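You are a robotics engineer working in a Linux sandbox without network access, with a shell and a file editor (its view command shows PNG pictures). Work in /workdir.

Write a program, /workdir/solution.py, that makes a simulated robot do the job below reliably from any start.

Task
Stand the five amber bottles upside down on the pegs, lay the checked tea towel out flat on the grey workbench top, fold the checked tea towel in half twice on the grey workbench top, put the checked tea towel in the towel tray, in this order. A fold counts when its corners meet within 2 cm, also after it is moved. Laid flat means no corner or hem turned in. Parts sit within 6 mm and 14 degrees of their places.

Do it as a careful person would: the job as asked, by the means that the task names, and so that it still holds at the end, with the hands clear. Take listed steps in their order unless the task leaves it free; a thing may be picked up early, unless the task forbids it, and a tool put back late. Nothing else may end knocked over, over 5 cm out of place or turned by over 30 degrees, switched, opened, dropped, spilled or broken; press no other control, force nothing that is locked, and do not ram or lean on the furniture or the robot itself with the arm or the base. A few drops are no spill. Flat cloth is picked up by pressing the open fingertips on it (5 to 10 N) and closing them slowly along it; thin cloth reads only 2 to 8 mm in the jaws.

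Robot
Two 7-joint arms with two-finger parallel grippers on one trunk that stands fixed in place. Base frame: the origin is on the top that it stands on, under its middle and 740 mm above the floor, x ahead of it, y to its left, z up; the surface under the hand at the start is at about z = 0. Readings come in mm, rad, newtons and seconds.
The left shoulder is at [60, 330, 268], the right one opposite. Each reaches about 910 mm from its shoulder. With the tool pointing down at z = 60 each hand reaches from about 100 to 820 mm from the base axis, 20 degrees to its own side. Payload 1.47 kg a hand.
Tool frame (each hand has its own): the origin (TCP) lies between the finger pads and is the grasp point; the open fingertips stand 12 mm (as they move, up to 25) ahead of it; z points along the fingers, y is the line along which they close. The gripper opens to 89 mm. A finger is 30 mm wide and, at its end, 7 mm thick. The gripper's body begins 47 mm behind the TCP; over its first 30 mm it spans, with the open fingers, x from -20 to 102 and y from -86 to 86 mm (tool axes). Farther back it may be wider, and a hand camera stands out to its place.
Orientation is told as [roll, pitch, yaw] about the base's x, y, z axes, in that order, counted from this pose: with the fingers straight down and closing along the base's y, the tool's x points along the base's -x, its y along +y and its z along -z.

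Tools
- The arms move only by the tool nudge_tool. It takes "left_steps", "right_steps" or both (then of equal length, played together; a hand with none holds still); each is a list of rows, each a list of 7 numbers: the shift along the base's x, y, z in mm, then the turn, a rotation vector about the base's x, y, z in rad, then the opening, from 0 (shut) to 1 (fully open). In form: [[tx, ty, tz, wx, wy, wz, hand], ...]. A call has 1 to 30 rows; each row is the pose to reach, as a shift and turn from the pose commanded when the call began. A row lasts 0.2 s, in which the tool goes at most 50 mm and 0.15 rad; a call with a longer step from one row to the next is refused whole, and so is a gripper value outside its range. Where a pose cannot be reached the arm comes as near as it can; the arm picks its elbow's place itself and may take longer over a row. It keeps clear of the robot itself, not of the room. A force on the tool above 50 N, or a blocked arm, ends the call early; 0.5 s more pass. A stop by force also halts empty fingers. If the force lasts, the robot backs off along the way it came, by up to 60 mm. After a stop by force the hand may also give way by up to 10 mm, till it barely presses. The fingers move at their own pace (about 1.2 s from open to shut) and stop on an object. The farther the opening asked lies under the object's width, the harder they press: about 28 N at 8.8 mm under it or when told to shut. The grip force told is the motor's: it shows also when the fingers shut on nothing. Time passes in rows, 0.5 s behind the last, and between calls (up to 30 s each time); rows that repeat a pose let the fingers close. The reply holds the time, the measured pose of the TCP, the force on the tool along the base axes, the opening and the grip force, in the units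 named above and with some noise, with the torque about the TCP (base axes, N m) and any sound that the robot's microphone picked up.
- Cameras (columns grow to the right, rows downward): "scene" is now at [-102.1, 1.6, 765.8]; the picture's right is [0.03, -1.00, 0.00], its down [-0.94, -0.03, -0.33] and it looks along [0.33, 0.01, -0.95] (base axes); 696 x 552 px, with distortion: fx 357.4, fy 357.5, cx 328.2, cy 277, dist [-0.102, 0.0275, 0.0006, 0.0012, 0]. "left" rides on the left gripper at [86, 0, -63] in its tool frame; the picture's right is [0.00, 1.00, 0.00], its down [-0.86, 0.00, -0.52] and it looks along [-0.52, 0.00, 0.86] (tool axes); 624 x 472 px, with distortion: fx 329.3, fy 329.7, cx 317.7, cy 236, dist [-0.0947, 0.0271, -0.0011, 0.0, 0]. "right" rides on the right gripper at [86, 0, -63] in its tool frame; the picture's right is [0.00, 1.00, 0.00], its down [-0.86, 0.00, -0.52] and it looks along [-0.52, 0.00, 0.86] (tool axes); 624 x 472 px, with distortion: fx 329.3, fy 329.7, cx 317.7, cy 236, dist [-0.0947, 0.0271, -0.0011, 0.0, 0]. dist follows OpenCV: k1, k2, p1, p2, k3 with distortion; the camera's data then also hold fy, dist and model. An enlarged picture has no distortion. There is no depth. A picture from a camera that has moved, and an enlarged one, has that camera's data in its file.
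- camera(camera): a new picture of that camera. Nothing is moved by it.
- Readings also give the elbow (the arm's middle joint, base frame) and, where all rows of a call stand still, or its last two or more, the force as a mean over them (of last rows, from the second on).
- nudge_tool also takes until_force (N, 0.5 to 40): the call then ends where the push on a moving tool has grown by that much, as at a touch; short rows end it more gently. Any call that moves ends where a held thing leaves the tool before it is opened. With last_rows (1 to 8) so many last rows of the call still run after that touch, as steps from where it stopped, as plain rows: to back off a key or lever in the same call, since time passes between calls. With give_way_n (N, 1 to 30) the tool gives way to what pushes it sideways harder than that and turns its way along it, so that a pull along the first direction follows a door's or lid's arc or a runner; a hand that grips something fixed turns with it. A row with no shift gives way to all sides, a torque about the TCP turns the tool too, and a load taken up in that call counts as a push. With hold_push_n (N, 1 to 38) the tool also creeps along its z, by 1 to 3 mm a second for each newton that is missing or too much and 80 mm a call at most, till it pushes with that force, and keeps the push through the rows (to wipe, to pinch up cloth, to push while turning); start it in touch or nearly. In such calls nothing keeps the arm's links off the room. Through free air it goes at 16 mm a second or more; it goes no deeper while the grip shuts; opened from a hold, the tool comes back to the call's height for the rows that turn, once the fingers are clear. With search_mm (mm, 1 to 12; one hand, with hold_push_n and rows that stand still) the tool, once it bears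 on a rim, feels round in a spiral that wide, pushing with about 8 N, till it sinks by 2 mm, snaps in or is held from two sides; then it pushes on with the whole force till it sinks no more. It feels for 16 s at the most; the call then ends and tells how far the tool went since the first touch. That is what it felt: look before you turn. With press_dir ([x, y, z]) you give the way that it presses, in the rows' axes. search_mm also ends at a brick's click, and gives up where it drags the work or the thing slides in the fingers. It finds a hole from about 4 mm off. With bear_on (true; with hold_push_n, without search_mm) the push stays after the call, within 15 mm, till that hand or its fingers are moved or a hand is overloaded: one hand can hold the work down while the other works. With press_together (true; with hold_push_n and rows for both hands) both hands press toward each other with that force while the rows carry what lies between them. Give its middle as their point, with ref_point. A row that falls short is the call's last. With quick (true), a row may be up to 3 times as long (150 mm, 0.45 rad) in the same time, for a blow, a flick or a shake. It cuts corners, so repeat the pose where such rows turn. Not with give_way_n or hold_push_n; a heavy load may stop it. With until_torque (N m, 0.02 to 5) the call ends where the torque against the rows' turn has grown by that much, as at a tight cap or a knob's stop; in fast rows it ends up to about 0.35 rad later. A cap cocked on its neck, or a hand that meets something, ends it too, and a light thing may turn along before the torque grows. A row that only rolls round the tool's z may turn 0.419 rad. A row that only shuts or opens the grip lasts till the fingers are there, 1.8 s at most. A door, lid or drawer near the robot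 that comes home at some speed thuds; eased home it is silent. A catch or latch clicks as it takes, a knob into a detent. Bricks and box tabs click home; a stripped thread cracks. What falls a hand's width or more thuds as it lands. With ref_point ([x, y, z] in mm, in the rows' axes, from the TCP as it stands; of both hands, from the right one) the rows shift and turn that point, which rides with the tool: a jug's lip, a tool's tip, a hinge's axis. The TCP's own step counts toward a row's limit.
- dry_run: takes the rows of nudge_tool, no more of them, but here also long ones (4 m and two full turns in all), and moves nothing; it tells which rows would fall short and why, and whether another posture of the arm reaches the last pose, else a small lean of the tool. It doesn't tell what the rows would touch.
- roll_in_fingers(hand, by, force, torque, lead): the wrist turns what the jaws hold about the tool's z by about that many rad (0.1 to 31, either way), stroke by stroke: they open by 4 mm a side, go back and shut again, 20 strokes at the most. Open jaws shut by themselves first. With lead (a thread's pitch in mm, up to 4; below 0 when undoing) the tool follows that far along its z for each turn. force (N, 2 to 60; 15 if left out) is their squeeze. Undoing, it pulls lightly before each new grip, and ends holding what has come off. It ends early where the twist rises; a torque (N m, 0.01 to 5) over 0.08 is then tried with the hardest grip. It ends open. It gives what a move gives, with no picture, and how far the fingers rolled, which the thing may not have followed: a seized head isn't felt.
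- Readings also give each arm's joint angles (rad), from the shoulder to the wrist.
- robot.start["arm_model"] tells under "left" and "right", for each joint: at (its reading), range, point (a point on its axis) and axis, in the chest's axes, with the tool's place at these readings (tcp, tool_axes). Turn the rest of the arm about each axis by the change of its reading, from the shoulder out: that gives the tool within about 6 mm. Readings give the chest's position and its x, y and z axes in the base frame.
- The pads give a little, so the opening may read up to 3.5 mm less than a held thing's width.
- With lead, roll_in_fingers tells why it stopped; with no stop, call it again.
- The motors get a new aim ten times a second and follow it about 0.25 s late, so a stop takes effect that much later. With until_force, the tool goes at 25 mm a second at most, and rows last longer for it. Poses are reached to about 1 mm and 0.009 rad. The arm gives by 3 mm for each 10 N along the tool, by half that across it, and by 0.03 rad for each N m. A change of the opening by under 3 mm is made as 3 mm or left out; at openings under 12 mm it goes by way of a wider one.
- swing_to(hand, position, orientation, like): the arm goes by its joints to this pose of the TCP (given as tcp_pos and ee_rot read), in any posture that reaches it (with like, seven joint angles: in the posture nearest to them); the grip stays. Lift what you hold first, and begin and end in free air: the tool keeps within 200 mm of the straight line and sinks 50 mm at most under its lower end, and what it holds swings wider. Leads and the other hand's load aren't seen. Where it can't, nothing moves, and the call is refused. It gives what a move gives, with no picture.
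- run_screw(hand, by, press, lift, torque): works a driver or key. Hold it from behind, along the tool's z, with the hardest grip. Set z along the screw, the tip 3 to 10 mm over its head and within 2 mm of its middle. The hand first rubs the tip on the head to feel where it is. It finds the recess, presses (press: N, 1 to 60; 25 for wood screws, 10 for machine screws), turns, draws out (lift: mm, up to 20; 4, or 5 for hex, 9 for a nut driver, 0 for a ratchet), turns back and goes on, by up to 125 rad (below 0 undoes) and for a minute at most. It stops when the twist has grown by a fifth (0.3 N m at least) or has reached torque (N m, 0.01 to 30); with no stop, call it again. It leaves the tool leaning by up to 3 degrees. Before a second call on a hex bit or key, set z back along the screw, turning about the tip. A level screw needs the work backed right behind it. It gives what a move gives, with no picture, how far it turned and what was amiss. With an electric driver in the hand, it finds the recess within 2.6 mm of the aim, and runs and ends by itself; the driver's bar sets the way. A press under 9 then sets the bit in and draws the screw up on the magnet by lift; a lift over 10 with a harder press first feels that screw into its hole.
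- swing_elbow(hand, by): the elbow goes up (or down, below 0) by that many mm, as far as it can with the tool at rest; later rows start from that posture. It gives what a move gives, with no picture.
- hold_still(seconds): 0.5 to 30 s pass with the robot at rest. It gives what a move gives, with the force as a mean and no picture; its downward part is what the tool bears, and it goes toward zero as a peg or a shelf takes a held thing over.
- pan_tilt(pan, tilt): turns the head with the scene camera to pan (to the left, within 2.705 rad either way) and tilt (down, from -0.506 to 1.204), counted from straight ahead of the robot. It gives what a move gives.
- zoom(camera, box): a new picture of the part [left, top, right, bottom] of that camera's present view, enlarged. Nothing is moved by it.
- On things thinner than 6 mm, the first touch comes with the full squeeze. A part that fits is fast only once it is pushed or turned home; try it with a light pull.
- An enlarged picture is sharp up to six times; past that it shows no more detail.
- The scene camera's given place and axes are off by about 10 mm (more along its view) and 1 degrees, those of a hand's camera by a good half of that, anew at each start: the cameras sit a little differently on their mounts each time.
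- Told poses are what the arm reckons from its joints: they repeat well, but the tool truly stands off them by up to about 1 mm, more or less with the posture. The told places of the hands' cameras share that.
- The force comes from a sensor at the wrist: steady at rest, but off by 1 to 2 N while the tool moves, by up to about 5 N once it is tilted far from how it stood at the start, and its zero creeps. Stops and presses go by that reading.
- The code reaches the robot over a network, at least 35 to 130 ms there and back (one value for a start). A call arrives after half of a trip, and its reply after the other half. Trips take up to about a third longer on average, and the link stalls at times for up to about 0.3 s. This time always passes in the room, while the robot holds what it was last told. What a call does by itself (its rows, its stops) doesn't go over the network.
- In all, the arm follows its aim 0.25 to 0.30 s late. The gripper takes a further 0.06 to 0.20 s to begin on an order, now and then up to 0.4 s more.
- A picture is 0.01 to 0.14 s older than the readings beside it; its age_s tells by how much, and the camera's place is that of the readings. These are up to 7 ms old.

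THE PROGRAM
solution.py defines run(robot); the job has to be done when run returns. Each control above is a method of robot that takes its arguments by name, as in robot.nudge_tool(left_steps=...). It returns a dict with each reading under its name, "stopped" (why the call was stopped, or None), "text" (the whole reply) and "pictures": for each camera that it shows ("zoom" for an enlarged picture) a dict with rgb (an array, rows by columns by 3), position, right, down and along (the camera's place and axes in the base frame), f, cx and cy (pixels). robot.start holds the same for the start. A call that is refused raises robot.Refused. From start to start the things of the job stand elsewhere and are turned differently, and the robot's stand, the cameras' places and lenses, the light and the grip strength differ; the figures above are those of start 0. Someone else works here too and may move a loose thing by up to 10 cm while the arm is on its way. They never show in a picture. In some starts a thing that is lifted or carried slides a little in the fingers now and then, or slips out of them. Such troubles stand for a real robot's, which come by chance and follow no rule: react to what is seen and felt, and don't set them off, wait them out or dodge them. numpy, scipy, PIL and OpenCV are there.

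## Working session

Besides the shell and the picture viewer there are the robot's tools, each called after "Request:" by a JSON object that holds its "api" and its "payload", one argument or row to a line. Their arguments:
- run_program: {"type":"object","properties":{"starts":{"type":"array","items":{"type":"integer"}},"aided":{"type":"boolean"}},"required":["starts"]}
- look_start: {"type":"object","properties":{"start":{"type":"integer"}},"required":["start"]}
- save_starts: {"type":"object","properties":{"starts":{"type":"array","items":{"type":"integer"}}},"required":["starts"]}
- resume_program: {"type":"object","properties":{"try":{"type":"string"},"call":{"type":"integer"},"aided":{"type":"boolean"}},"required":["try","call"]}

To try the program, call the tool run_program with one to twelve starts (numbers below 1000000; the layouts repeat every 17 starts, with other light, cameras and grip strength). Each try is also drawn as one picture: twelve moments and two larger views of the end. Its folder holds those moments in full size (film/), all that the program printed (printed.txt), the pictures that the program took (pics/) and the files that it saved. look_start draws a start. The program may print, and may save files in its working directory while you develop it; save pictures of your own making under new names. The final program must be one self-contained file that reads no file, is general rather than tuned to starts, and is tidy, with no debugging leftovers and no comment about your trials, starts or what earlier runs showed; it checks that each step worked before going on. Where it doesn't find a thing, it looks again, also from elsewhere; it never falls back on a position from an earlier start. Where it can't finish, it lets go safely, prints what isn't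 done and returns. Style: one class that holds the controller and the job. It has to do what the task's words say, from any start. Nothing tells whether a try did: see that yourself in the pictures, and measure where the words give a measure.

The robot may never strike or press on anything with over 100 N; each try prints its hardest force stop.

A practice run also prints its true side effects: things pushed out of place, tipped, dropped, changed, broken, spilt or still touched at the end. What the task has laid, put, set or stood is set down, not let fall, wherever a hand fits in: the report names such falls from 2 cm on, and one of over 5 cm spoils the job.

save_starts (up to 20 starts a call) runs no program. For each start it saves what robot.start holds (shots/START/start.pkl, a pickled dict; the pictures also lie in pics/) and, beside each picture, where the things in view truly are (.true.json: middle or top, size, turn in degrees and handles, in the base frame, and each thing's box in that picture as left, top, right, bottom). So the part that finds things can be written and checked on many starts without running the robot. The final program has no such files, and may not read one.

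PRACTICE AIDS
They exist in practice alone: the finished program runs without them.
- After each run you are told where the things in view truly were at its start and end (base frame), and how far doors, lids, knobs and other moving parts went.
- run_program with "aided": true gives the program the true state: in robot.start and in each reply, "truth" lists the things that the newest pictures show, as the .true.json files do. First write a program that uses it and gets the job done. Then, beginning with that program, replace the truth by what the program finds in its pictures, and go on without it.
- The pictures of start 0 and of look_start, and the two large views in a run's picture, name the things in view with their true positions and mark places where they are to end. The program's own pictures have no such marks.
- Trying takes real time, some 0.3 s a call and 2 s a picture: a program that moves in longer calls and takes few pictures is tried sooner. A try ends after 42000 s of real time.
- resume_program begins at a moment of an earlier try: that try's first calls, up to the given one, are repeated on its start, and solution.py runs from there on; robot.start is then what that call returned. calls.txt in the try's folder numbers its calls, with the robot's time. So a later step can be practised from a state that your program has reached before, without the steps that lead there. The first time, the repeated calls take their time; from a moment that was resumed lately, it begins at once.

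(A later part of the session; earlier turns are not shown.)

```bash
cd /workdir && cat src/f_cloth.py | head -420
```

```text
    # ------------------------------------------------------------ handling cloth

    def abreast(self, middle, span, yaws, angle=0.0, tucks=0.0):
        """Poses for both hands on either side of a place, on a line along y turned by angle."""
        across = np.r_[toward(angle + PI / 2), 0] * span / 2
        return {hand: self.over(hand, middle + SIDE[hand] * across, yaw + angle, tuck=tuck)
                for hand, yaw, tuck in zip(HANDS, yaws, np.broadcast_to(tucks, 2))}

    def together(self, poses, step=25, rest=0):
        self.go(step, rest, **{hand: [pose[hand] for pose in poses] for hand in HANDS})

    def holds(self, *hands):
        return all(1.0 < self.gap(hand) < 20 and self.width[hand] == 0 for hand in hands)

    def pinch(self, **grasps):
        """Presses the open fingertips on the cloth at (place, yaw, opening) and closes them along it."""
        self.go(rest=1, **{hand: [self.over(hand, [*place, 160], yaw, width), (np.r_[place, finger_lead(width) + 22], tool_axes(yaw), None)]
                           for hand, (place, yaw, width) in grasps.items()})
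        self.attempt(9, options=dict(until_force=5), **{hand: [(np.r_[place, finger_lead(width) + 4], None, None)]
                                                        for hand, (place, yaw, width) in grasps.items()})
        shares = [1, 1, 1, 1, 2 / 3, 1 / 3, 0, 0]
        self.rows(dict(hold_push_n=7), **{hand: [[0] * 6 + [share * grasp[2]] for share in shares] for hand, grasp in grasps.items()})
        return self.holds(*grasps)

    def pinch_corner(self, hand, find):
        """Makes the best pinch that find offers and lifts it a little; looks and tries again where it slips."""
        tried = []
        for _ in range(3):
            choices = find(hand, tried)
            if not choices:
                return False
            _, place, yaw, width = min(choices, key=lambda choice: choice[0] + sum(norm(choice[1] - old) < 15 for old in tried))
            self.log("pinch", hand, place, yaw, width)  # DEV
            tried.append(place)
            self.ascend([hand], 160)
            if not (self.holds(OTHER[hand]) or self.attempt_swing(hand, self.over(hand, [*place, 220], yaw))):
                continue
            if self.pinch(**{hand: (place, yaw, width)}) and self.attempt(25, **{hand: [self.raised(hand, 50)]}) and self.holds(hand):
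                return True
            self.let_go([hand], 60)
            self.park([hand])
        return False

    def let_go(self, hands, width):
        self.rows(**{hand: [[0, 0, up, 0, 0, 0, width] for up in (0, 0, 10, 35, 75)] for hand in hands})

    def put_down(self):
        """Draws whatever the hands still hold of the towel onto the lane and lets go of it there."""
        hands = [hand for hand in HANDS if self.holds(hand)]
        for hand in HANDS:
            if hand not in hands:
                self.let_go([hand], 50)
                self.park([hand])
        if hands:
            self.ascend(hands, 220)
            middle = np.mean([self.place(hand) for hand in hands], 0)
            way = [[430, self.lane, 260], [300, self.lane, 70]]
            self.attempt(30, **{hand: [(self.place(hand) + place - middle, None, None) for place in way] for hand in hands})
            self.let_go(hands, 50)

    def stretch(self, most):
        """Draws the hands apart till the cloth between them is taut; returns their distance."""
        across = self.place("left") - self.place("right")
        shifts = 6 * np.arange(1, np.clip((most - norm(across)) / 12 + 1, 2, 30))
        self.rows(dict(until_force=3), **{hand: [[*(SIDE[hand] * shift * unit(across)), 0, 0, 0, 0] for shift in shifts] for hand in HANDS})
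        if not self.holds(*HANDS):
            raise RuntimeError("the towel slipped out")
        return norm(self.place("left") - self.place("right"))

    def hem_poses(self, places, tilts, width, angle=0.0, under=0):
        """Both hands closing along x with their fingertips at these places, tilted back toward the robot.

        With under = 1 the places are those of the outer fingers' tips."""
        poses = {}
        for hand, tilt in zip(places, np.broadcast_to(tilts, 2)):
            yaw, splay = self.stance[hand]
            frame = turn(UP * angle) @ turn([0, tilt, 0])
            axes = frame @ turn([-SIDE[hand] * splay, 0, 0]) @ tool_axes(yaw)
            back = finger_lead(width) * axes[:, 2] - 15 * np.sin(splay) * frame[:, 2] + under * width / 2 * frame[:, 0]
            poses[hand] = (places[hand] - back, axes, width)
        return poses

    def hem_way(self, way, width=0, under=0):
        """Poses along a way of (x or both hands' x, z, tilt), each hand at its own y; near its base it tilts back more."""
        poses = []
        for x, z, tilt in way:
            places = {hand: np.array([own, self.sides[hand], z]) for hand, own in zip(HANDS, np.broadcast_to(x, 2))}
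            least = np.interp([norm(places[hand][:2] - BASE[hand]) for hand in HANDS], [230, 262, 340, 420], [0.14, 0, -0.25, -0.5])
            poses.append(self.hem_poses(places, np.maximum(tilt, least), width, 0.0, under))
        return poses

    def slide(self, places, shifts):
        """Presses the fingertips on the cloth at these places and moves it by the shifts."""
        self.together([self.hem_poses({hand: np.r_[places[hand], z] for hand in HANDS}, 0, 16) for z in (90, 8)], 35, 1)
        count = int(max(norm(shift) for shift in shifts.values()) / 8) + 2
        shares = np.r_[np.zeros(4), np.linspace(0, 1, min(count, 24))[1:], 1]
        self.rows(dict(hold_push_n=5, press_dir=[0, 0, -1]),
                  **{hand: [[*(share * shifts[hand]), 0, 0, 0, 0, 16] for share in shares] for hand in HANDS})
        self.together([{hand: self.raised(hand, 110) for hand in HANDS}], 30)

    def push_out(self, towel, stance, overhang, span, offset=0.0):
        """Slides the towel till its far edge overhangs the bench, ready for hands so far apart about an offset from
        that edge's middle; returns the towel's corners as they lie then."""
        self.stance = stance
        for hand in HANDS:
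            self.swing(hand, self.hem_poses({hand: np.array([self.edge - 30, self.lane + SIDE[hand] * 190, 210])}, 0, 16)[hand])
        for last in (False, False, True):
            corners = fit_sheet(towel)[0]
            middle = corners[1:3, 1].mean()
            self.sides = {hand: middle + offset + SIDE[hand] * span / 2 for hand in HANDS}
            hems = {hand: rim(towel, y, 1) for hand, y in self.sides.items()}
            aside = np.clip(middle, self.lane - 12, self.lane + 12) - middle
            self.log("push", np.array(list(hems.values())) - self.edge, aside)  # DEV
            if last or abs(aside) < 10 and all(abs(self.edge + overhang - x) < 5 for x in hems.values()):
                return corners
            inside = np.clip(list(self.sides.values()), self.right_bound + 20, self.left_bound() - 24)
            self.slide({hand: np.array([min(hems[hand], self.edge) - 55, y]) for hand, y in zip(HANDS, inside)},
                       {hand: np.array([self.edge + overhang - hems[hand], aside]) for hand in HANDS})
            towel = self.watch_towel()

    def take_hem(self):
        """Scoops up the edge of the cloth that overhangs the bench and grips it by its faces."""
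        edge = self.edge
        self.together(self.hem_way([(edge + 22, 120, 0.3), (edge + 38, 30, 0.6)], 80, 1), 35, 1)
        self.peek("above")  # DEV
        self.together(self.hem_way([(edge + x, z, 0.6) for x, z in ((38, -26), (8, -25), (4, -9), (0, 5))], 80, 1), 15, 1)
        self.together([self.hem_way([(edge, 5, 0.6)], width, 1)[0] for width in (64, 48, 36, 24, 12, 0, 0)], 15, 1)
        if not self.holds(*HANDS):
            self.drop_hem([20, 0, 30])
            raise RuntimeError("the towel's edge was missed")
        self.together(self.hem_way([(edge - 6, 30, 0.5)]), 15)
        before = {hand: self.place(hand)[1] for hand in HANDS}
        self.rows(dict(until_force=2), **{hand: [[0, SIDE[hand] * shift, 0, 0, 0, 0, 0] for shift in (2, 4, 6)] for hand in HANDS})
        self.sides = {hand: self.sides[hand] + self.place(hand)[1] - before[hand] - SIDE[hand] for hand in HANDS}
        self.peek("gripped")  # DEV

    def shift_sides(self, shift):
        self.sides = {hand: y + shift for hand, y in self.sides.items()}

    def drop_hem(self, away=None):
        """Opens the jaws a little and draws the fingers off the cloth, by default along themselves."""
        ways = {hand: -45 * self.pose(hand)[1][:, 2] if away is None else np.array(away) for hand in HANDS}
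        self.rows(**{hand: [[*(share * way), 0, 0, 0, 22] for share in (0, 0, 0, 0.3, 0.6, 1)] for hand, way in ways.items()})
        self.ascend(HANDS, 180)

    # ------------------------------------------------------------ spreading the towel

    def take_trailing(self, hand):
        """The other hand trails the towel over the lane, and this one takes the corner that is dragged last."""
        holder, side = OTHER[hand], SIDE[hand]
        self.park([hand])
        for lower in (0, 0, 130, 240):
            way = [self.over(holder, [x, self.lane + side * y, z], -0.9 * side)
                   for x, y, z in ((235, 110, 560 - lower), (280, 80, 505 - lower), (575, -150, 280 - 0.8 * lower))]
            self.ascend([holder], 220)
            self.go(rest=5, **{holder: way[:1]})
            self.go(35, **{holder: way[1:]})
            if self.pinch_corner(hand, self.trailing_corner):
                return
        raise RuntimeError("no trailing corner was caught")

    def stretch_diagonal(self):
        """Lifts the towel by both hands and draws it taut; returns their distance."""
        span = np.clip(norm(self.place("left") - self.place("right")), 230, 380)
        self.together([{hand: self.raised(hand, 50) for hand in HANDS}, self.abreast([400, self.lane + 30, 380], span, (0.4, -0.4))], 40)
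        return self.stretch(560)

    def lay_diagonal(self, span):
        """Lays down the two flaps that hang from the diagonal; returns the hand beside the better one and its length."""
        poses = [self.abreast([x, self.lane + 38, z], span - slack, (0.4, -0.4))
                 for x, z, slack in ((200, 355, 12), (255, 285, 15), (335, 212, 20), (480, 100, 22))]
        self.together(poses[:1], 35, 4)
        self.together(poses[1:], 35)
        towel = self.watch_towel(290)
        flaps = [(doubt, hand, norm(tip - self.fingertips(hand)[:2])) for hand in HANDS
                 for doubt, tip, _ in flap_tips(towel, self.fingertips(hand)[:2]) if doubt < 3.2]
        self.log("lay", [(round(float(a), 1), b, int(c)) for a, b, c in flaps])  # DEV
        return min(flaps, default=(0, None, 0))[1:]

    def take_flap(self, hand):
        """The other hand leans aside, and this one lets go and takes the corner of the flap next to it."""
        holder = OTHER[hand]
        self.go(20, **{hand: [(self.place(hand) - [30, 12 * SIDE[hand], 15], None, None)]})
        self.let_go([hand], 54)
        axes = tool_axes(0.6 * SIDE[holder], 0.5 * toward(PI + 0.6 * SIDE[holder]))
        self.go(25, **{holder: [(self.fingertips(holder) - 15 * UP - 25 * axes[:, 2], axes, None)], hand: [self.raised(hand, 75)]})
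        return self.pinch_corner(hand, self.flap_corner) and self.holds(holder)

    def stretch_short_side(self):
        """Hangs the towel from both hands beyond the bench's edge and draws it nearly taut; returns their distance."""
        self.together([{hand: self.raised(hand, 110) for hand in HANDS}, self.abreast([540, self.lane, 440], 176, (0.25, -0.25))], 35)
        span = max(176, self.stretch(300) - 8)
        self.log("short", span)  # DEV
        return span

    def take_short_side(self, towel):
        """Takes trailing corners, hand after hand, till two opposite ones are held, and then the one next to either;
        goes on from that one till the two are well apart, and returns their distance."""
        holder = "right" if towel["outline"][:, 1].mean() < self.lane + 200 else "left"
        if not self.pinch_corner(holder, self.loose_corner):
            raise RuntimeError("the towel could not be picked up")
        for rounds in range(8):
            self.take_trailing(OTHER[holder])
            span = self.stretch_diagonal()
            self.log("diagonal", span)  # DEV
            better, length = self.lay_diagonal(span) if span > 0.8 * TOWEL_LENGTH else (None, 0)
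            if better and not self.take_flap(OTHER[better]):
                holder = better
                continue
            span = self.stretch_short_side() if length > 226 - 4 * rounds else 0
            if span > 203 - 3 * rounds:
                return span
            self.let_go([better or holder], 54)
            holder = OTHER[better or holder]
        raise RuntimeError("the corners of a short side were not caught")

    def spread(self, towel):
        """Hangs the towel from the corners of a short side and draws it in over the bench's far edge."""
        def clear_of_rack(x, y, z, tuck):
            for up in range(0, 130, 6):
                poses = self.abreast([x, y, z + up], span, (0.25, -0.25), tucks=tuck)
                if all(clearance(*pose[:2], 30, self.rack, self.standing(), False) > 8 for pose in poses.values()):
                    break
            return poses

        span = self.take_short_side(towel)
        end = min(self.lane, max(185 - span / 2, self.right_bound + 15 + span / 2))
        way = [(570, self.lane, 330, 0), (400, self.lane, 170, 0.2), *np.linspace((300, self.lane, 125, 0.3), (200, end, 85, 0.2), 5),
               (175, end, 68, 0.15), (150, end, 50, 0.1)]
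        self.together([clear_of_rack(*step) for step in way], 30)
        self.let_go(HANDS, 30)
        self.ascend(HANDS, 180)
        self.together([self.abreast([330, self.lane, 230], 300, (0.6, -0.6))], 45)

    def spread_again(self, towel):
        """Takes the towel by the faces of its far hem and draws it in once more, which leaves no corner creased."""
        self.push_out(towel, WIDE, 15, TOWEL_WIDTH - 52)
        self.take_hem()
        self.shift_sides(self.lane - np.mean(list(self.sides.values())))
        self.together(self.hem_way([(480, 200, 0.1), (470, 400, -0.25), (545, 445, -0.45), (590, 420, -0.5)]), 35, 4)
        self.peek("hang")  # DEV
        end = self.edge - TOWEL_LENGTH + 14
        self.together(self.hem_way([(590, 330, -0.4), (400, 160, 0.1), (300, 105, 0.3), (200, 66, 0.55), (end, 34, 0.7)]), 30, 1)
        self.peek("drawn")  # DEV
        self.drop_hem([-8, 0, 40])
        self.together([self.abreast([330, self.lane, 230], 300, (PI / 2, -PI / 2))], 45)

    # ------------------------------------------------------------ folding and stowing it

    def fold_over(self, towel, stance, span, offset, flush):
        """Takes the towel by its far side and turns that over onto the near side, flush with the edges at these hands."""
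        corners = self.push_out(towel, stance, 16, span, offset)
        height = (corners[1:3, 0].mean() - corners[::3, 0].mean()) / 2 + (8 if len(flush) > 1 else -17)
        insets = {hand: corner[1] - self.sides[hand] for hand, corner in zip(HANDS, corners[2:0:-1])}
        depths = np.array([np.interp(self.sides[hand], corners[1:3, 1], corners[1:3, 0]) - self.edge for hand in HANDS])
        self.take_hem()
        self.together(self.hem_way([(self.edge + 2, 100, 0.3), (self.edge + 22, height, 0.1)]), 20, 1)
        lower = self.watch_towel()
        near = np.array([rim(lower, self.sides[hand], -1) for hand in HANDS])
        rise = lower["outline"][np.abs(lower["outline"][:, 0] - near.mean() - 38) < 12, 1]
        shift = np.mean([SIDE[hand] * (SIDE[hand] * rise).max() - insets[hand] - self.sides[hand] for hand in flush])
        self.log("aim", near, depths, shift)  # DEV
        self.shift_sides(np.clip(shift, -30, 30))
        x = near + np.clip(depths, 8, 24) + 4
        way = [(x + 195, 212, 0.05), (x + 120, 138, -0.05), (x + 55, 88, -0.15), (x + 12, 32, -0.25), (x, 16, -0.25)]
        self.together(self.hem_way([step for step in way if step[1] < height + 10]), 18, 1)
        self.peek("over")  # DEV
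        self.drop_hem()

    def fold_across(self, towel):
        self.fold_over(towel, WIDE, TOWEL_WIDTH - 52, 0, HANDS)

    def turn_towel(self, towel, goal=-PI / 2, width=80, lead=0):
        """Presses the fingertips on the doubled towel near its short sides and turns it till those face along x."""
        def poses(angle, middle, up=0):
            """With the towel's long axis turned by this angle from y, and its corners clear of the edge and the rack."""
            reach = np.abs([toward(angle), toward(angle + PI / 2)]).T @ [TOWEL_LENGTH / 4, TOWEL_WIDTH / 2]
            middle = np.array([min(middle[0], self.edge - 5 - reach[0]), max(middle[1], self.right_bound + 10 + reach[1])]) if up == 0 else middle
            return {hand: (np.r_[middle + SIDE[hand] * (span / 2 * toward(angle + PI / 2) - lead * toward(angle)), finger_lead(width) + 3 + up],
                           tool_axes(angle + SIDE[hand] * PI / 2), width) for hand in HANDS}

        corners = fit_sheet(towel)[0]
        axis = max(corners[2] + corners[3] - corners[0] - corners[1], corners[0] + corners[3] - corners[1] - corners[2], key=norm)
        start, middle, span = (heading(axis) + PI / 4) % PI - 3 * PI / 4, corners.mean(0), TOWEL_WIDTH - 62
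        for hand, (place, axes, _) in poses(start, middle, 190).items():
            self.swing(hand, (place, axes))
        self.together([poses(start, middle, up) for up in (60, 4)], 35, 1)
        shares = np.linspace(0, 1, 25)[1:]
        way = [poses(start + share * (goal - start), middle + share * np.array([0, self.lane - middle[1]])) for share in shares]
        way = [poses(start, middle, 4)] * 4 + [{hand: (place + 4 * UP, axes, width) for hand, (place, axes, _) in pose.items()} for pose in way + way[-1:]]
        self.attempt(25, options=dict(hold_push_n=5, press_dir=[0, 0, -1]), **{hand: [pose[hand] for pose in way] for hand in HANDS})
        self.peek("turned")  # DEV
        self.together([{hand: self.raised(hand, 110) for hand in HANDS}], 30)
        if goal:
            self.go(left=[self.over("left", [500, self.lane + 170, 270], PI / 2)], right=[self.over("right", [330, self.lane - 170, 250], -PI / 2)])

    def fold_along(self, towel):
        self.fold_over(towel, NARROW, 162, -3, ["left"])

    def stow(self, towel):
        """Takes the folded towel by its spine and lays it down in the tray."""
        self.return_tray(towel["outline"][:, 1].max() + 14)
        middle = self.push_out(self.watch_towel(), NARROW, 20, 162, -3)[:, 1].mean()
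        self.take_hem()
        for tilt in (0.15, 0.8, 0.35):
            if self.gap("left") > 7.5:
                self.grip("left", 20)
                self.go(10, left=[(*self.hem_way([(self.edge - 8, 28, tilt)])[0]["left"][:2], None)])
                self.grip("left", 0)
                self.log("regrip", tilt, self.gap("left"))  # DEV
        if not self.holds(*HANDS):
            raise RuntimeError("the towel slipped out")
        self.together(self.hem_way([(self.edge - 28, 90, 0.4), (self.edge - 73, 185, 0.2)]), 25)

        def over_tray(along, z):
            centre, angle = self.tray[:2], self.tray[2]
            places = {hand: np.r_[centre + along * toward(angle) + (self.sides[hand] - middle) * toward(angle + PI / 2), z] for hand in HANDS}
            return self.hem_poses(places, (np.interp(places["left"][0], [210, 300, 380], [0.65, 0.4, 0.3]), 0.15), 0, angle)
        self.together([over_tray(-95, 185)], 30, 3)
        self.peek("hang3")  # DEV
        self.together([over_tray(*step) for step in ((-95, 155), (-65, 125), (-20, 92), (70, 38), (108, 22))], 18, 1)
        self.peek("down")  # DEV
        self.drop_hem()
        self.go(right=[self.over("right", [430, self.tray[1] - 220, 250], -PI / 2)], left=[self.over("left", [420, self.tray[1] + 180, 250], -PI / 2)])
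```

```bash
cd /workdir && cat src/a_geo.py src/b_arm.py src/b_cloth.py
```

```text
"""Stands five bottles on the pegs of a draining rack, then spreads, folds and stows a checked tea towel.

Lengths are in mm, angles in rad, and places in the robot's base frame.
"""
import cv2
import numpy as np
from scipy import ndimage
from scipy.optimize import least_squares
from scipy.spatial.transform import Rotation

PI = np.pi
UP = np.array([0.0, 0.0, 1.0])
HANDS = ("left", "right")
SIDE = {"left": 1, "right": -1}
OTHER = {"left": "right", "right": "left"}
BASE = {"left": np.array([60.0, 330.0]), "right": np.array([60.0, -330.0])}
DOWN = np.diag([-1.0, 1.0, -1.0])
OPEN, ASTRIDE = 88.8, 42.0
BASE_RADIUS = 65.0
WIDE = {"left": (PI / 2, 0.0), "right": (-PI / 2, 0.0)}
NARROW = {"left": (-PI / 2, 0.15), "right": (-PI / 2, 0.38)}
CRUMPLED, ROUGH, FLAT, HALVED, TURNED, QUARTERED, STOWED = range(7)

BOTTLE_LENGTH, BOTTLE_RADIUS, LIP_RADIUS, NECK_RADIUS = 92.0, 17.8, 10.2, 8.7
PEG_LENGTH, PEG_RADIUS, PEG_PITCH = 56.0, 3.5, 52.0
BOARD_HEIGHT = 8.7
TRAY_SIZE, TRAY_HEIGHT = np.array([310.0, 250.0]), 25.0
TOWEL_LENGTH, TOWEL_WIDTH = 455.0, 314.0
LANE_WIDTH = 412.0
PLAN_ORIGIN, PLAN_SIZE = np.array([0.0, -600.0]), (660, 1300)
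CAMERA_STEPS = [1, 1, 1, 0.004, 0.004, 0.004]
RACK_STEPS = [1, 1, 1, 0.01, 0.01, 0.01]


# ---------------------------------------------------------------- geometry

def unit(v):
    v = np.asarray(v, float)
    return v / np.maximum(np.linalg.norm(v, axis=-1, keepdims=True), 1e-9)


def norm(v):
    return np.linalg.norm(v, axis=-1)


def heading(v):
    return np.arctan2(v[1], v[0])


def toward(angle):
    return np.array([np.cos(angle), np.sin(angle)])


def wrap(angle):
    return (angle + PI) % (2 * PI) - PI


def turn(vector):
    return Rotation.from_rotvec(vector).as_matrix()


def turn_vector(matrix):
    return Rotation.from_matrix(matrix).as_rotvec()


def tool_axes(yaw, lean=(0.0, 0.0)):
    """Fingers down, turned by yaw, then leaning so that they point along lean by its length."""
    return turn([lean[1], -lean[0], 0.0]) @ turn(UP * yaw) @ DOWN


def yaw_and_lean(axes):
    lean = unit(axes[:2, 2]) * np.arccos(np.clip(-axes[2, 2], -1, 1))
    return heading(-(tool_axes(0.0, lean) @ DOWN).T @ axes[:, 0]), lean


def finger_lead(width):
    """How far the fingertips stand ahead of the tool's centre at this opening."""
    return float(np.interp(width, [0, 40, 55, 70, 80, 89], [25, 24.5, 22.5, 19.3, 16, 12]))


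def robust_fit(errors, guess, steps, widths=(3.0, 0.8)):
    """Least squares that gives less and less weight to outliers; steps are the unknowns' typical sizes."""
    guess, steps = np.asarray(guess, float), np.asarray(steps, float)
    x = np.full(len(guess), 100.0)
    for width in widths:
        x = least_squares(lambda x: errors(guess + (x - 100) * steps), x, loss="cauchy", f_scale=width,
                          diff_step=2e-3, max_nfev=30).x
    return guess + (x - 100) * steps


# ---------------------------------------------------------------- pictures

def corrected(view, error):
    """The view with its camera shifted and turned on its mount."""
    mount = view["mount"]
    return dict(view, place=view["place"] + mount @ error[:3], axes=turn(mount @ error[3:]) @ view["axes"])


def project(view, points):
    q = (np.asarray(points, float) - view["place"]) @ view["axes"]
    x, y = [np.clip(q[..., i] / np.maximum(q[..., 2], 1.0), -2, 2) for i in (0, 1)]
    k1, k2, p1, p2, k3 = view["dist"]
    r = x * x + y * y
    gain = 1 + r * (k1 + r * (k2 + r * k3))
    return np.stack([x * gain + 2 * p1 * x * y + p2 * (r + 2 * x * x),
                     y * gain + 2 * p2 * x * y + p1 * (r + 2 * y * y)], -1) * view["focus"] + view["centre"]


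def rays(view, pixels):
    flat = ((np.asarray(pixels, float) - view["centre"]) / view["focus"]).reshape(-1, 1, 2)
    xy = cv2.undistortPoints(flat, np.eye(3), view["dist"]).reshape(np.shape(pixels))
    return unit(np.concatenate([xy, np.ones_like(xy[..., :1])], -1) @ view["axes"].T)


def on_plane(view, pixels, z):
    ray = rays(view, pixels)
    return view["place"] + ray * (z - view["place"][2]) / np.minimum(ray[..., 2:], -0.02)


def in_picture(view, pixels, margin=0):
    return ((pixels >= margin) & (pixels <= np.array(view["rgb"].shape[1::-1]) - 1 - margin)).all(-1)


def sample(image, pixels):
    return ndimage.map_coordinates(image, [pixels[..., 1], pixels[..., 0]], order=1, mode="nearest")


def signed_distance(mask):
    """Pixels to the mask's outline, negative inside."""
    mask = mask.astype(np.uint8)
    inside, outside = [cv2.distanceTransform(m, cv2.DIST_L2, 0) for m in (mask, 1 - mask)]
    return np.clip(np.where(mask > 0, 0.5 - inside, outside - 0.5), -200, 200)


def disc(radius):
    return cv2.getStructuringElement(cv2.MORPH_ELLIPSE, (2 * int(radius) + 1,) * 2)


def morph(mask, operation, radius):
    return cv2.morphologyEx(mask.astype(np.uint8), operation, disc(radius)) > 0


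def blobs(mask, least):
    """The pixels (column, row) of each connected part with at least so many, the largest first."""
    count, labels, stats, _ = cv2.connectedComponentsWithStats(mask.astype(np.uint8))
    order = [i for i in 1 + np.argsort(-stats[1:count, 4]) if stats[i, 4] >= least]
    return [np.argwhere(labels == i)[:, ::-1].astype(float) for i in order]


def channels(rgb, blur=0.8):
    return cv2.split(cv2.GaussianBlur(rgb.astype(np.float32), (0, 0), blur) + 1.0)


def dark_mask(rgb):
    """Dark things, with their edges half way between them and what lies behind."""
    light = np.maximum.reduce(channels(rgb, 0.7))
    return light < np.clip((cv2.erode(light, disc(3)) + cv2.dilate(light, disc(3))) / 2, 62, 112)


def peg_mask(rgb):
    r, g, b = channels(rgb, 0.7)
    green = (g - np.maximum(r, b)) / g
    return green > np.maximum(0.45 * cv2.dilate(green, disc(3)), 0.14)


def bottle_mask(rgb):
    r, g, b = channels(rgb, 1.2)
    dark = dark_mask(rgb)
    amber = dark & (r > 1.18 * g) & (r > g + 7) & (r - g > 1.6 * (g - b))
    return ndimage.binary_fill_holes(dark & morph(amber, cv2.MORPH_DILATE, 4))


def usual_grey(colours):
    """The middling colour of the bright, nearly grey ones among these."""
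    colours = np.reshape(colours, (-1, 3)).astype(float)
    return np.median(colours[(np.ptp(colours, axis=1) < 0.3 * colours[:, 1]) & (colours[:, 1] > 60)], 0)


def tints(rgb, grey, blur=0.8):
    """How much redder than green, greener than blue and lighter each pixel is than the grey, as logarithms."""
    r, g, b = [np.log(channel / (level + 1)) for channel, level in zip(channels(rgb, blur), grey)]
    return r - g, g - b, g


def wood_mask(rgb, grey):
    red, yellow, light = tints(rgb, grey)
    return (red > 0.08) & (yellow > 0.17) & (yellow > 0.7 * red) & (light > -0.9)


def finger_outline():
    """Points on the edges of the open fingers that the hand camera sees against the room, in tool axes."""
    y = OPEN / 2
    edges = [((10.6, y, 12), (-10.6, y, 12), 8), ((-14.6, y, 8), (-14.6, y, -12), 8),
             ((14.7, y + 7.8, 10), (14.7, y + 7.8, 1), 5), ((14.7, y + 8.9, -7), (14.7, y + 8.9, -16), 5),
             ((14.7, y + 3, 12.1), (14.7, y + 6, 12.1), 4)]
    points = np.vstack([np.linspace(*edge) for edge in edges])
    return np.vstack([points, points * [1, -1, 1]])


def fingertip_outline(eye):
    """Points on the outline of the open fingers' ends as seen from eye, all in tool axes."""
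    points = []
    for side in (1, -1):
        corners = np.array([(way * x, side * (OPEN / 2 + y), z) for way in (1, -1) for y in (0, 7.25)
                            for x, z in ((11.9, 12), (14, 9.9), (14, -14))])
        across = np.linalg.svd([corners.mean(0) - eye])[2][1:]
        hull = corners[cv2.convexHull((1000 * unit(corners - eye) @ across.T).astype(np.float32), returnPoints=False).ravel()]
        points += [np.linspace(a, b, int(norm(a - b) / 3) + 2)[1:-1] for a, b in zip(hull, np.roll(hull, 1, 0)) if max(a[2], b[2]) > 0]
    points = np.vstack(points)
    return points[(np.abs(points[:, 1]) < OPEN / 2 + 1) | (points[:, 2] > 9)]


def lathe_outline(eye, foot, axis, sides, ends):
    """Outline of a turned shape seen from eye; sides and ends are pairs of (distance along the axis, radius)."""
    along, radius = np.array(list(sides) + list(ends), float).T[:, :, None]
    middle = foot + along * axis
    across = unit(np.cross(axis, middle - eye))
    points = [middle[:-2] + sign * radius[:-2] * across[:-2] for sign in (1, -1)]
    for i, way in ((-2, -1), (-1, 1)):
        bulge = np.cross(axis, across[i]) * way * np.sign((middle[i] - eye) @ axis)
        points.append([middle[i] + radius[i] * (np.cos(a) * bulge + np.sin(a) * across[i]) for a in (-0.7, -0.35, 0, 0.35, 0.7)])
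    return np.vstack(points)


def bottle_outline(eye, foot, axis, held=False):
    """A bottle's outline; of a held one only the part that stands clear of the fingers."""
    body = [(s, BOTTLE_RADIUS - 0.25) for s in np.linspace(36 if held else 5, 53, 6)]
    neck = [(77, NECK_RADIUS), (81, NECK_RADIUS), (87, LIP_RADIUS), (90, LIP_RADIUS)]
    points = lathe_outline(eye, foot, axis, body + neck, [(0.8, BOTTLE_RADIUS - 1), (BOTTLE_LENGTH - 0.4, LIP_RADIUS)])
    return np.delete(points, np.s_[-10:-5], 0) if held else points


def peg_outline(eye, tip, axis):
    sides = [(s - PEG_LENGTH, PEG_RADIUS) for s in (4, 13, 22, 31, 40, 48)]
    return lathe_outline(eye, tip, axis, sides, [(-PEG_LENGTH, PEG_RADIUS), (-0.5, 1.2)])


def rack_frame(rack):
    """The five peg tips and the rack's axes (x along the row, z along the pegs) for (middle tip, yaw, lean)."""
    axes = turn([rack[5], -rack[4], 0.0]) @ turn(UP * rack[3])
    return rack[:3] + np.arange(-2, 3)[:, None] * PEG_PITCH * axes[:, 0], axes


def rack_block(rack):
    """The corners of the block that bears the pegs."""
    corners = [(x, y, z) for x in (-136, 136) for y in (-36, 36) for z in (-PEG_LENGTH - 30, -PEG_LENGTH)]
    return rack[:3] + corners @ rack_frame(rack)[1].T


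def bottle_on_peg(rack, peg):
    """The foot and axis of a bottle that stands upside down on this peg."""
    tips, frame = rack_frame(rack)
    return tips[peg] + (BOTTLE_LENGTH - PEG_LENGTH) * frame[:, 2], -frame[:, 2]


# ---------------------------------------------------------------- the arm and the room that it needs

def arm_pose(arm, joints):
    """The tool's place and axes, and each joint's place and axis."""
    axes, shift, places, ways = np.eye(3), np.zeros(3), [], []
    for point, axis, step in zip(arm["point"], arm["axis"], turn(arm["axis"] * (joints - arm["at"])[:, None])):
        places.append(axes @ point + shift)
        ways.append(axes @ axis)
        shift, axes = shift + axes @ (point - step @ point), axes @ step
    return axes @ arm["tcp"] + shift, axes @ arm["tool_axes"], np.array(places), np.array(ways)


def arm_follow(arm, joints, place, axes):
    """The nearest joint angles for a tool pose, and how far they miss it."""
    for _ in range(40):
        tcp, tool, places, ways = arm_pose(arm, joints)
        miss = np.r_[(place - tcp) / 300, turn_vector(axes @ tool.T)]
        if norm(miss) < 3e-3:
            break
        slope = np.vstack([np.cross(ways, tcp - places).T / 300, ways.T])
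        step = slope.T @ np.linalg.solve(slope @ slope.T + 1e-3 * np.eye(6), miss)
        joints = joints + step * min(1.0, 0.2 / np.abs(step).max())
    return joints, 300 * norm(miss)


def elbow_room(arm, joints):
    """How many mm the upper arm keeps from the room behind the robot."""
    places, ways = arm_pose(arm, joints)[2:]
    return min(places[2, 0], places[3, 0] - 70 * abs(ways[3, 0])) + 157


def arm_margin(arm, joints):
    """Roughly how many mm a posture keeps from the joint limits, the arm's own column and the room behind it."""
    tcp, tool, places, _ = arm_pose(arm, joints)
    limits = 300 * np.minimum(joints - arm["range"][:, 0], arm["range"][:, 1] - joints).min() - 15
    hand = np.vstack([tcp - np.outer([0, 100, 180, 250], tool[:, 2]), places[5]])
    column = np.minimum(*[segment_distance(hand, places[1], end).min() for end in (places[1] * [1, 1, 0], places[2])])
    return min(limits, column - 135, elbow_room(arm, joints) - 20)


def usual_posture(hand, place, axes):
    azimuth = heading(place[:2] - BASE[hand])
    twist = (yaw_and_lean(axes)[0] - azimuth) % (2 * PI) - PI
    return np.array([-SIDE[hand] * azimuth, -0.3, 0.0, 2.2, 0.0, 1.3, SIDE[hand] * twist])


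def segment_distance(points, start, end):
    way = end - start
    share = np.clip((points - start) @ way / max(way @ way, 1e-9), 0, 1)
    return norm(points - start - share[..., None] * way)


def hand_balls(width):
    """Balls (x, y, z, radius) in tool axes that cover the hand; the first eighteen are the fingers."""
    y = width / 2
    fingers = [(x, side * (y + radius), z - back, radius) for x, z, radius in ((-11, 20, 4), (0, 9, 7), (11, 20, 4))
               for side in (1, -1) for back in (0, 18, 36)]
    pairs = [(0, max(y, 13) + 16, -38, 18), (0, max(y, 13) + 22, -62, 20), (0, 18, -62, 20), (0, 22, -105, 38), (0, 18, -140, 40),
             (82, 8, -66, 20), (94, 8, -78, 20)]
    single = [(-45, 0, -115, 20), (50, 0, -105, 25), (0, 0, -190, 50), (0, 0, -250, 55)]
    return np.array(fingers + [(x, side * y, z, r) for x, y, z, r in pairs for side in (1, -1)] + single, float)


def clearance(place, axes, width, rack, bottles, cluttered=True):
    """The least gap between the hand and the rack, the bottles (foot, axis) and the top with what may lie on it."""
    balls = hand_balls(width)
    points = place + balls[:, :3] @ axes.T
    tips, frame = rack_frame(rack)
    block = np.abs((points - tips[2]) @ frame + [0, 0, PEG_LENGTH + 15]) - [135, 35, 15]
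    gaps = [norm(np.maximum(block, 0))] + [segment_distance(points, t, t - PEG_LENGTH * frame[:, 2]) - PEG_RADIUS for t in tips]
    for foot, axis in bottles:
        gaps.append(segment_distance(points, foot + 8 * axis, foot + 52 * axis) - BOTTLE_RADIUS)
        gaps.append(segment_distance(points, foot + 60 * axis, foot + 88 * axis) - LIP_RADIUS)
    away = norm(points[:, None, :2] - np.array([*tips, *[foot for foot, _ in bottles]])[:, :2]).min(1)
    gaps = np.min(gaps, 0) - balls[:, 3]
    floor = points[:, 2] - balls[:, 3] - np.interp(away, [130, 190], [16, 70]) * cluttered
    return min(gaps[:18].min() + 7, gaps[18:].min(), floor[18:].min())


def grasp_pose(foot, axis, tilt):
    """The hand over a lying bottle's foot, its fingers tilted toward the neck and its camera on that side."""
    axes = tool_axes(heading(axis) + PI, tilt * axis[:2])
    corner = foot + axis * (6 + 10 * np.tan(tilt)) - 9 * UP
    return corner - axes @ [-14.5, 0, 24.0], axes


def peg_pose(held, tip, along, approach):
    """The hand that stands a held bottle (foot and axis in tool axes) on a peg, pointing toward approach."""
    foot, axis = held
    ahead = np.r_[toward(approach), 0.0]
    across = unit(np.cross(along, ahead))
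    closing = unit([0, 1, 0] - axis[1] * axis)
    axes = np.c_[-along, across, np.cross(-along, across)] @ np.c_[axis, closing, np.cross(axis, closing)].T
    return tip + along * (BOTTLE_LENGTH - PEG_LENGTH) - axes @ foot, axes


def arm_balls(arm, joints, width):
    """The places and radii of balls that cover the hand and the arm."""
    tcp, tool, places, _ = arm_pose(arm, joints)
    balls = hand_balls(width)
    links = [np.linspace(start, end, 6) for start, end in ((places[5], places[3]), (places[2], places[1]), (places[1], places[1] * [1, 1, 0]))]
    return np.vstack([tcp + balls[:, :3] @ tool.T, *links]), np.r_[balls[:, 3], np.full(6, 55), np.full(12, 65)]


def arms_gap(arms, joints, widths):
    (left, left_radii), (right, right_radii) = [arm_balls(arms[hand], joints[hand], widths[hand]) for hand in HANDS]
    return (norm(left[:, None] - right) - left_radii[:, None] - right_radii).min()


# ---------------------------------------------------------------- the bench seen from above

def plan_view(view, z=0.0):
    """The picture laid on the level z, one pixel to the mm: columns along x and rows along y from PLAN_ORIGIN."""
    x, y = np.meshgrid(*[start + np.arange(size) for start, size in zip(PLAN_ORIGIN, PLAN_SIZE)])
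    pixels = project(view, np.dstack([x, y, np.full(x.shape, z)]))
    return cv2.remap(view["rgb"], pixels.astype(np.float32), None, cv2.INTER_LINEAR)


def bench_edge(plan, grey):
    """The x at which the grey top ends and the warmer floor begins."""
    red, yellow, _ = tints(plan, grey, 1.5)
    warmth = np.clip(red + yellow, -0.1, 0.25)[plan[:, 400:570].min((1, 2)) > 20, 400:570]
    return 399.6 + np.median(ndimage.gaussian_filter(warmth, (6, 2), order=(0, 1)), 0).argmax()


def towel_view(plan, grey, edge):
    """The towel's outline, the distance to it and the redness of its pattern, or None where it isn't in view."""
    red, yellow, light = tints(plan, grey, 1.2)
    stripes = morph((red > 0.14) & (red - yellow > 0.15) & (light > -1.2) & ((red < 0.3) | (light > -0.75)), cv2.MORPH_OPEN, 1)
    groups = blobs(morph(stripes, cv2.MORPH_CLOSE, 8), 600)
    if not groups:
        return None
    core = np.zeros(red.shape, bool)
    core[tuple(groups[0].astype(int).T[::-1])] = True
    away, on_top = signed_distance(core), np.arange(PLAN_SIZE[0]) < edge - 2
    bare = (away > 40) & (away < 150) & on_top & (np.abs(red) < 0.04) & (np.abs(light) < 0.5)
    if bare.sum() > 2000:
        red, yellow, light = tints(plan, plan[bare].mean(0), 1.5)
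    cloth = (red > np.maximum(0.025, 0.45 * cv2.dilate(red, disc(3)))) & (yellow < 0.5 * red + np.where(on_top, 0.045, 0.008))
    cloth = morph(morph(cloth & (away < 46) & (light > -1.3), cv2.MORPH_OPEN, 1), cv2.MORPH_CLOSE, 4)
    cloth = morph(ndimage.binary_fill_holes(cloth), cv2.MORPH_OPEN, 3)
    cloth = ndimage.binary_propagation(core & cloth, mask=cloth)
    contours = cv2.findContours(cloth.astype(np.uint8), cv2.RETR_EXTERNAL, cv2.CHAIN_APPROX_NONE)[0]
    if not contours:
        return None
    outline = ndimage.gaussian_filter1d(max(contours, key=cv2.contourArea)[:, 0] + PLAN_ORIGIN, 1.0, axis=0, mode="wrap")
    run = np.cumsum(norm(outline - np.roll(outline, 1, 0)))
    outline = np.transpose([np.interp(np.arange(run[0], run[-1]), run, column) for column in outline.T])
    return dict(outline=outline, distance=signed_distance(cloth), red=red)


def crossing(first, second):
    """Where two lines (point, direction) meet."""
    return first[0] + first[1] * np.linalg.lstsq(np.c_[first[1], -second[1]], second[0] - first[0], rcond=None)[0][0]


def fit_line(points):
    line = cv2.fitLine(points.astype(np.float32), cv2.DIST_WELSCH, 3.0, 0.01, 0.01).ravel().astype(float)
    return line[2:], line[:2] * np.sign(line[:2] @ (points[-1] - points[0]) + 1e-9)


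def outline_corners(towel):
    """The outline's corners as (doubt, tip, inward direction); a true corner of the cloth has little doubt.

    It is square and sharp, the stripes run along its edges, and they don't cross at its very tip."""
    outline, red = towel["outline"], towel["red"]
    before, after = [unit(np.roll(outline, shift, 0) - outline) for shift in (18, -18)]
    sharp = np.sum(before * after, 1)
    slope = np.dot(np.dstack(np.gradient(np.clip(red, 0, 0.25))), [1j, 1]) * (towel["distance"] < -4)
    corners = []
    for i in np.flatnonzero((sharp == ndimage.maximum_filter1d(sharp, 31, mode="wrap")) & (sharp > -0.62)):
        arms = [fit_line(np.take(outline, i + way * np.arange(4, 22), 0, mode="wrap")) for way in (1, -1)]
        inward = unit(arms[0][1] + arms[1][1])
        if sample(towel["distance"], (outline[[i]] + 8 * inward - PLAN_ORIGIN))[0] > 0:
            continue
        blunt = min(norm(crossing(*arms) - outline[i]), 9)
        tip = outline[i] - min(blunt, 3) * inward
        column, row = np.maximum(tip + 24 * inward - PLAN_ORIGIN - 24, 0).astype(int)
        patch = slope[row:row + 48, column:column + 48]
        askew = abs(wrap(np.angle(np.sum(np.abs(patch) ** 2 * np.exp(4j * np.angle(patch)))) - 4 * heading(inward) - PI)) / 4
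        crossed = sample(red, tip + np.outer([5, 8, 11], inward) - PLAN_ORIGIN).max() > 0.4
        corners.append((abs(arms[0][1] @ arms[1][1]) / 0.35 + max(0, blunt - 2.5) / 2 + askew / 0.25 + 2 * crossed, tip, heading(inward)))
    return sorted(corners, key=lambda corner: corner[0])


def flap_tips(towel, holder):
    """The corners (doubt, tip, inward direction) that lie free at the end of a short side from a held one."""
    tips = []
    for doubt, tip, inward in outline_corners(towel):
        bearing, length = wrap(heading(holder - tip) - inward), norm(holder - tip)
        beside = tip + np.outer(np.arange(25, 80, 5), toward(inward - np.sign(bearing) * (PI / 4 + 0.25)))
        crowded = np.mean(sample(towel["distance"], beside - PLAN_ORIGIN) < 0)
        if tip[0] < holder[0] - 70 and 160 < length < 305:
            tips.append((doubt + 3 * crowded + max(0, 225 - length) / 30 + max(0, abs(abs(bearing) - PI / 4) - 0.25) / 0.15, tip, inward))
    return tips


def fit_sheet(towel):
    """The corners (near right, far right, far left, near left) where the straight sides of a spread or folded towel
    meet, and how far each lies outside the cloth."""
    outline = towel["outline"]
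    angle = wrap(4 * np.radians(cv2.minAreaRect(outline.astype(np.float32))[2])) / 4
    tips = np.array([outline[(outline @ toward(angle + (2 * i - 3) * PI / 4)).argmax()] for i in range(4)])
    hull = cv2.convexHull(outline.astype(np.float32))
    outline = outline[[cv2.pointPolygonTest(hull, tuple(point), True) < 6 for point in outline.tolist()]]
    sides = []
    for start, end in zip(tips, np.roll(tips, -1, 0)):
        along = (outline - start) @ unit(end - start)
        near = (segment_distance(outline, start, end) < 30) & (along > 12) & (along < norm(end - start) - 12)
        sides.append(fit_line(outline[near]) if near.sum() > 10 else (start, unit(end - start)))
    corners = np.array([crossing(sides[i - 1], sides[i]) for i in range(4)])
    return corners, sample(towel["distance"], corners - PLAN_ORIGIN)


def side_lengths(corners):
    """Of the right, far, left and near side."""
    return norm(np.roll(corners, -1, 0) - corners)


def rim(towel, y, way):
    """The x of the towel's far (way 1) or near (way -1) edge at about this y."""
    outline = towel["outline"]
    rows = [outline[np.abs(outline[:, 1] - row) < 2, 0] for row in y + np.arange(-12, 13, 4)]
    ends = [way * (way * row).max() for row in rows if len(row)]
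    return np.median(ends) if ends else way * (way * outline[:, 0]).max()


def tray_rim(tray):
    """Points round the tray (x, y, angle of its long side), and the outward direction at each."""
    axes = np.array([toward(tray[2]), toward(tray[2] + PI / 2)])
    outward = np.repeat([[1, 0], [0, 1], [-1, 0], [0, -1]], 12, 0)
    points = (outward + outward[:, ::-1] * np.tile(np.linspace(-0.88, 0.88, 12), 4)[:, None]) * TRAY_SIZE / 2
    return tray[:2] + points @ axes, outward @ axes


def fit_tray(view, grey, start=None):
    """The place and angle of the blue-green tray, or None."""
    red, yellow, light = tints(view["rgb"], grey)
    teal = (red < np.minimum(-0.15, 0.5 * cv2.erode(red, disc(2)))) & (yellow > -0.25) & (yellow < 0.2) & (light > -1.6)
    spots = blobs(morph(teal, cv2.MORPH_OPEN, 2), 1500)
    if not spots:
        return None
    distance = signed_distance(morph(teal, cv2.MORPH_CLOSE, 2))

    def errors(tray):
        points, outward = tray_rim(tray)
        facing = np.sum(outward * (view["place"][:2] - points), 1) > 0
        points = np.c_[points, np.where(facing, 2, TRAY_HEIGHT - 1)]
        return sample(distance, project(view, points)) * ((points - view["place"]) @ view["axes"][:, 2]) / view["focus"][0]
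    middle = on_plane(view, spots[0], 10)[:, :2].mean(0) if start is None else start[:2]
    guesses = [np.r_[middle + (x, y), angle] for x in range(-96, 97, 12) for y in range(-96, 97, 12) for angle in np.arange(-0.7, 0.71, 0.1)]
    tray = robust_fit(errors, min(guesses, key=lambda guess: np.minimum(np.abs(errors(guess)), 12).sum()), [1, 1, 0.01], (4, 1.5))
    found = (np.abs(errors(tray)) < 3).reshape(4, 12).sum(1)
    return tray if min(found[::2].max(), found[1::2].max()) >= 5 and found.sum() >= 17 else None
```

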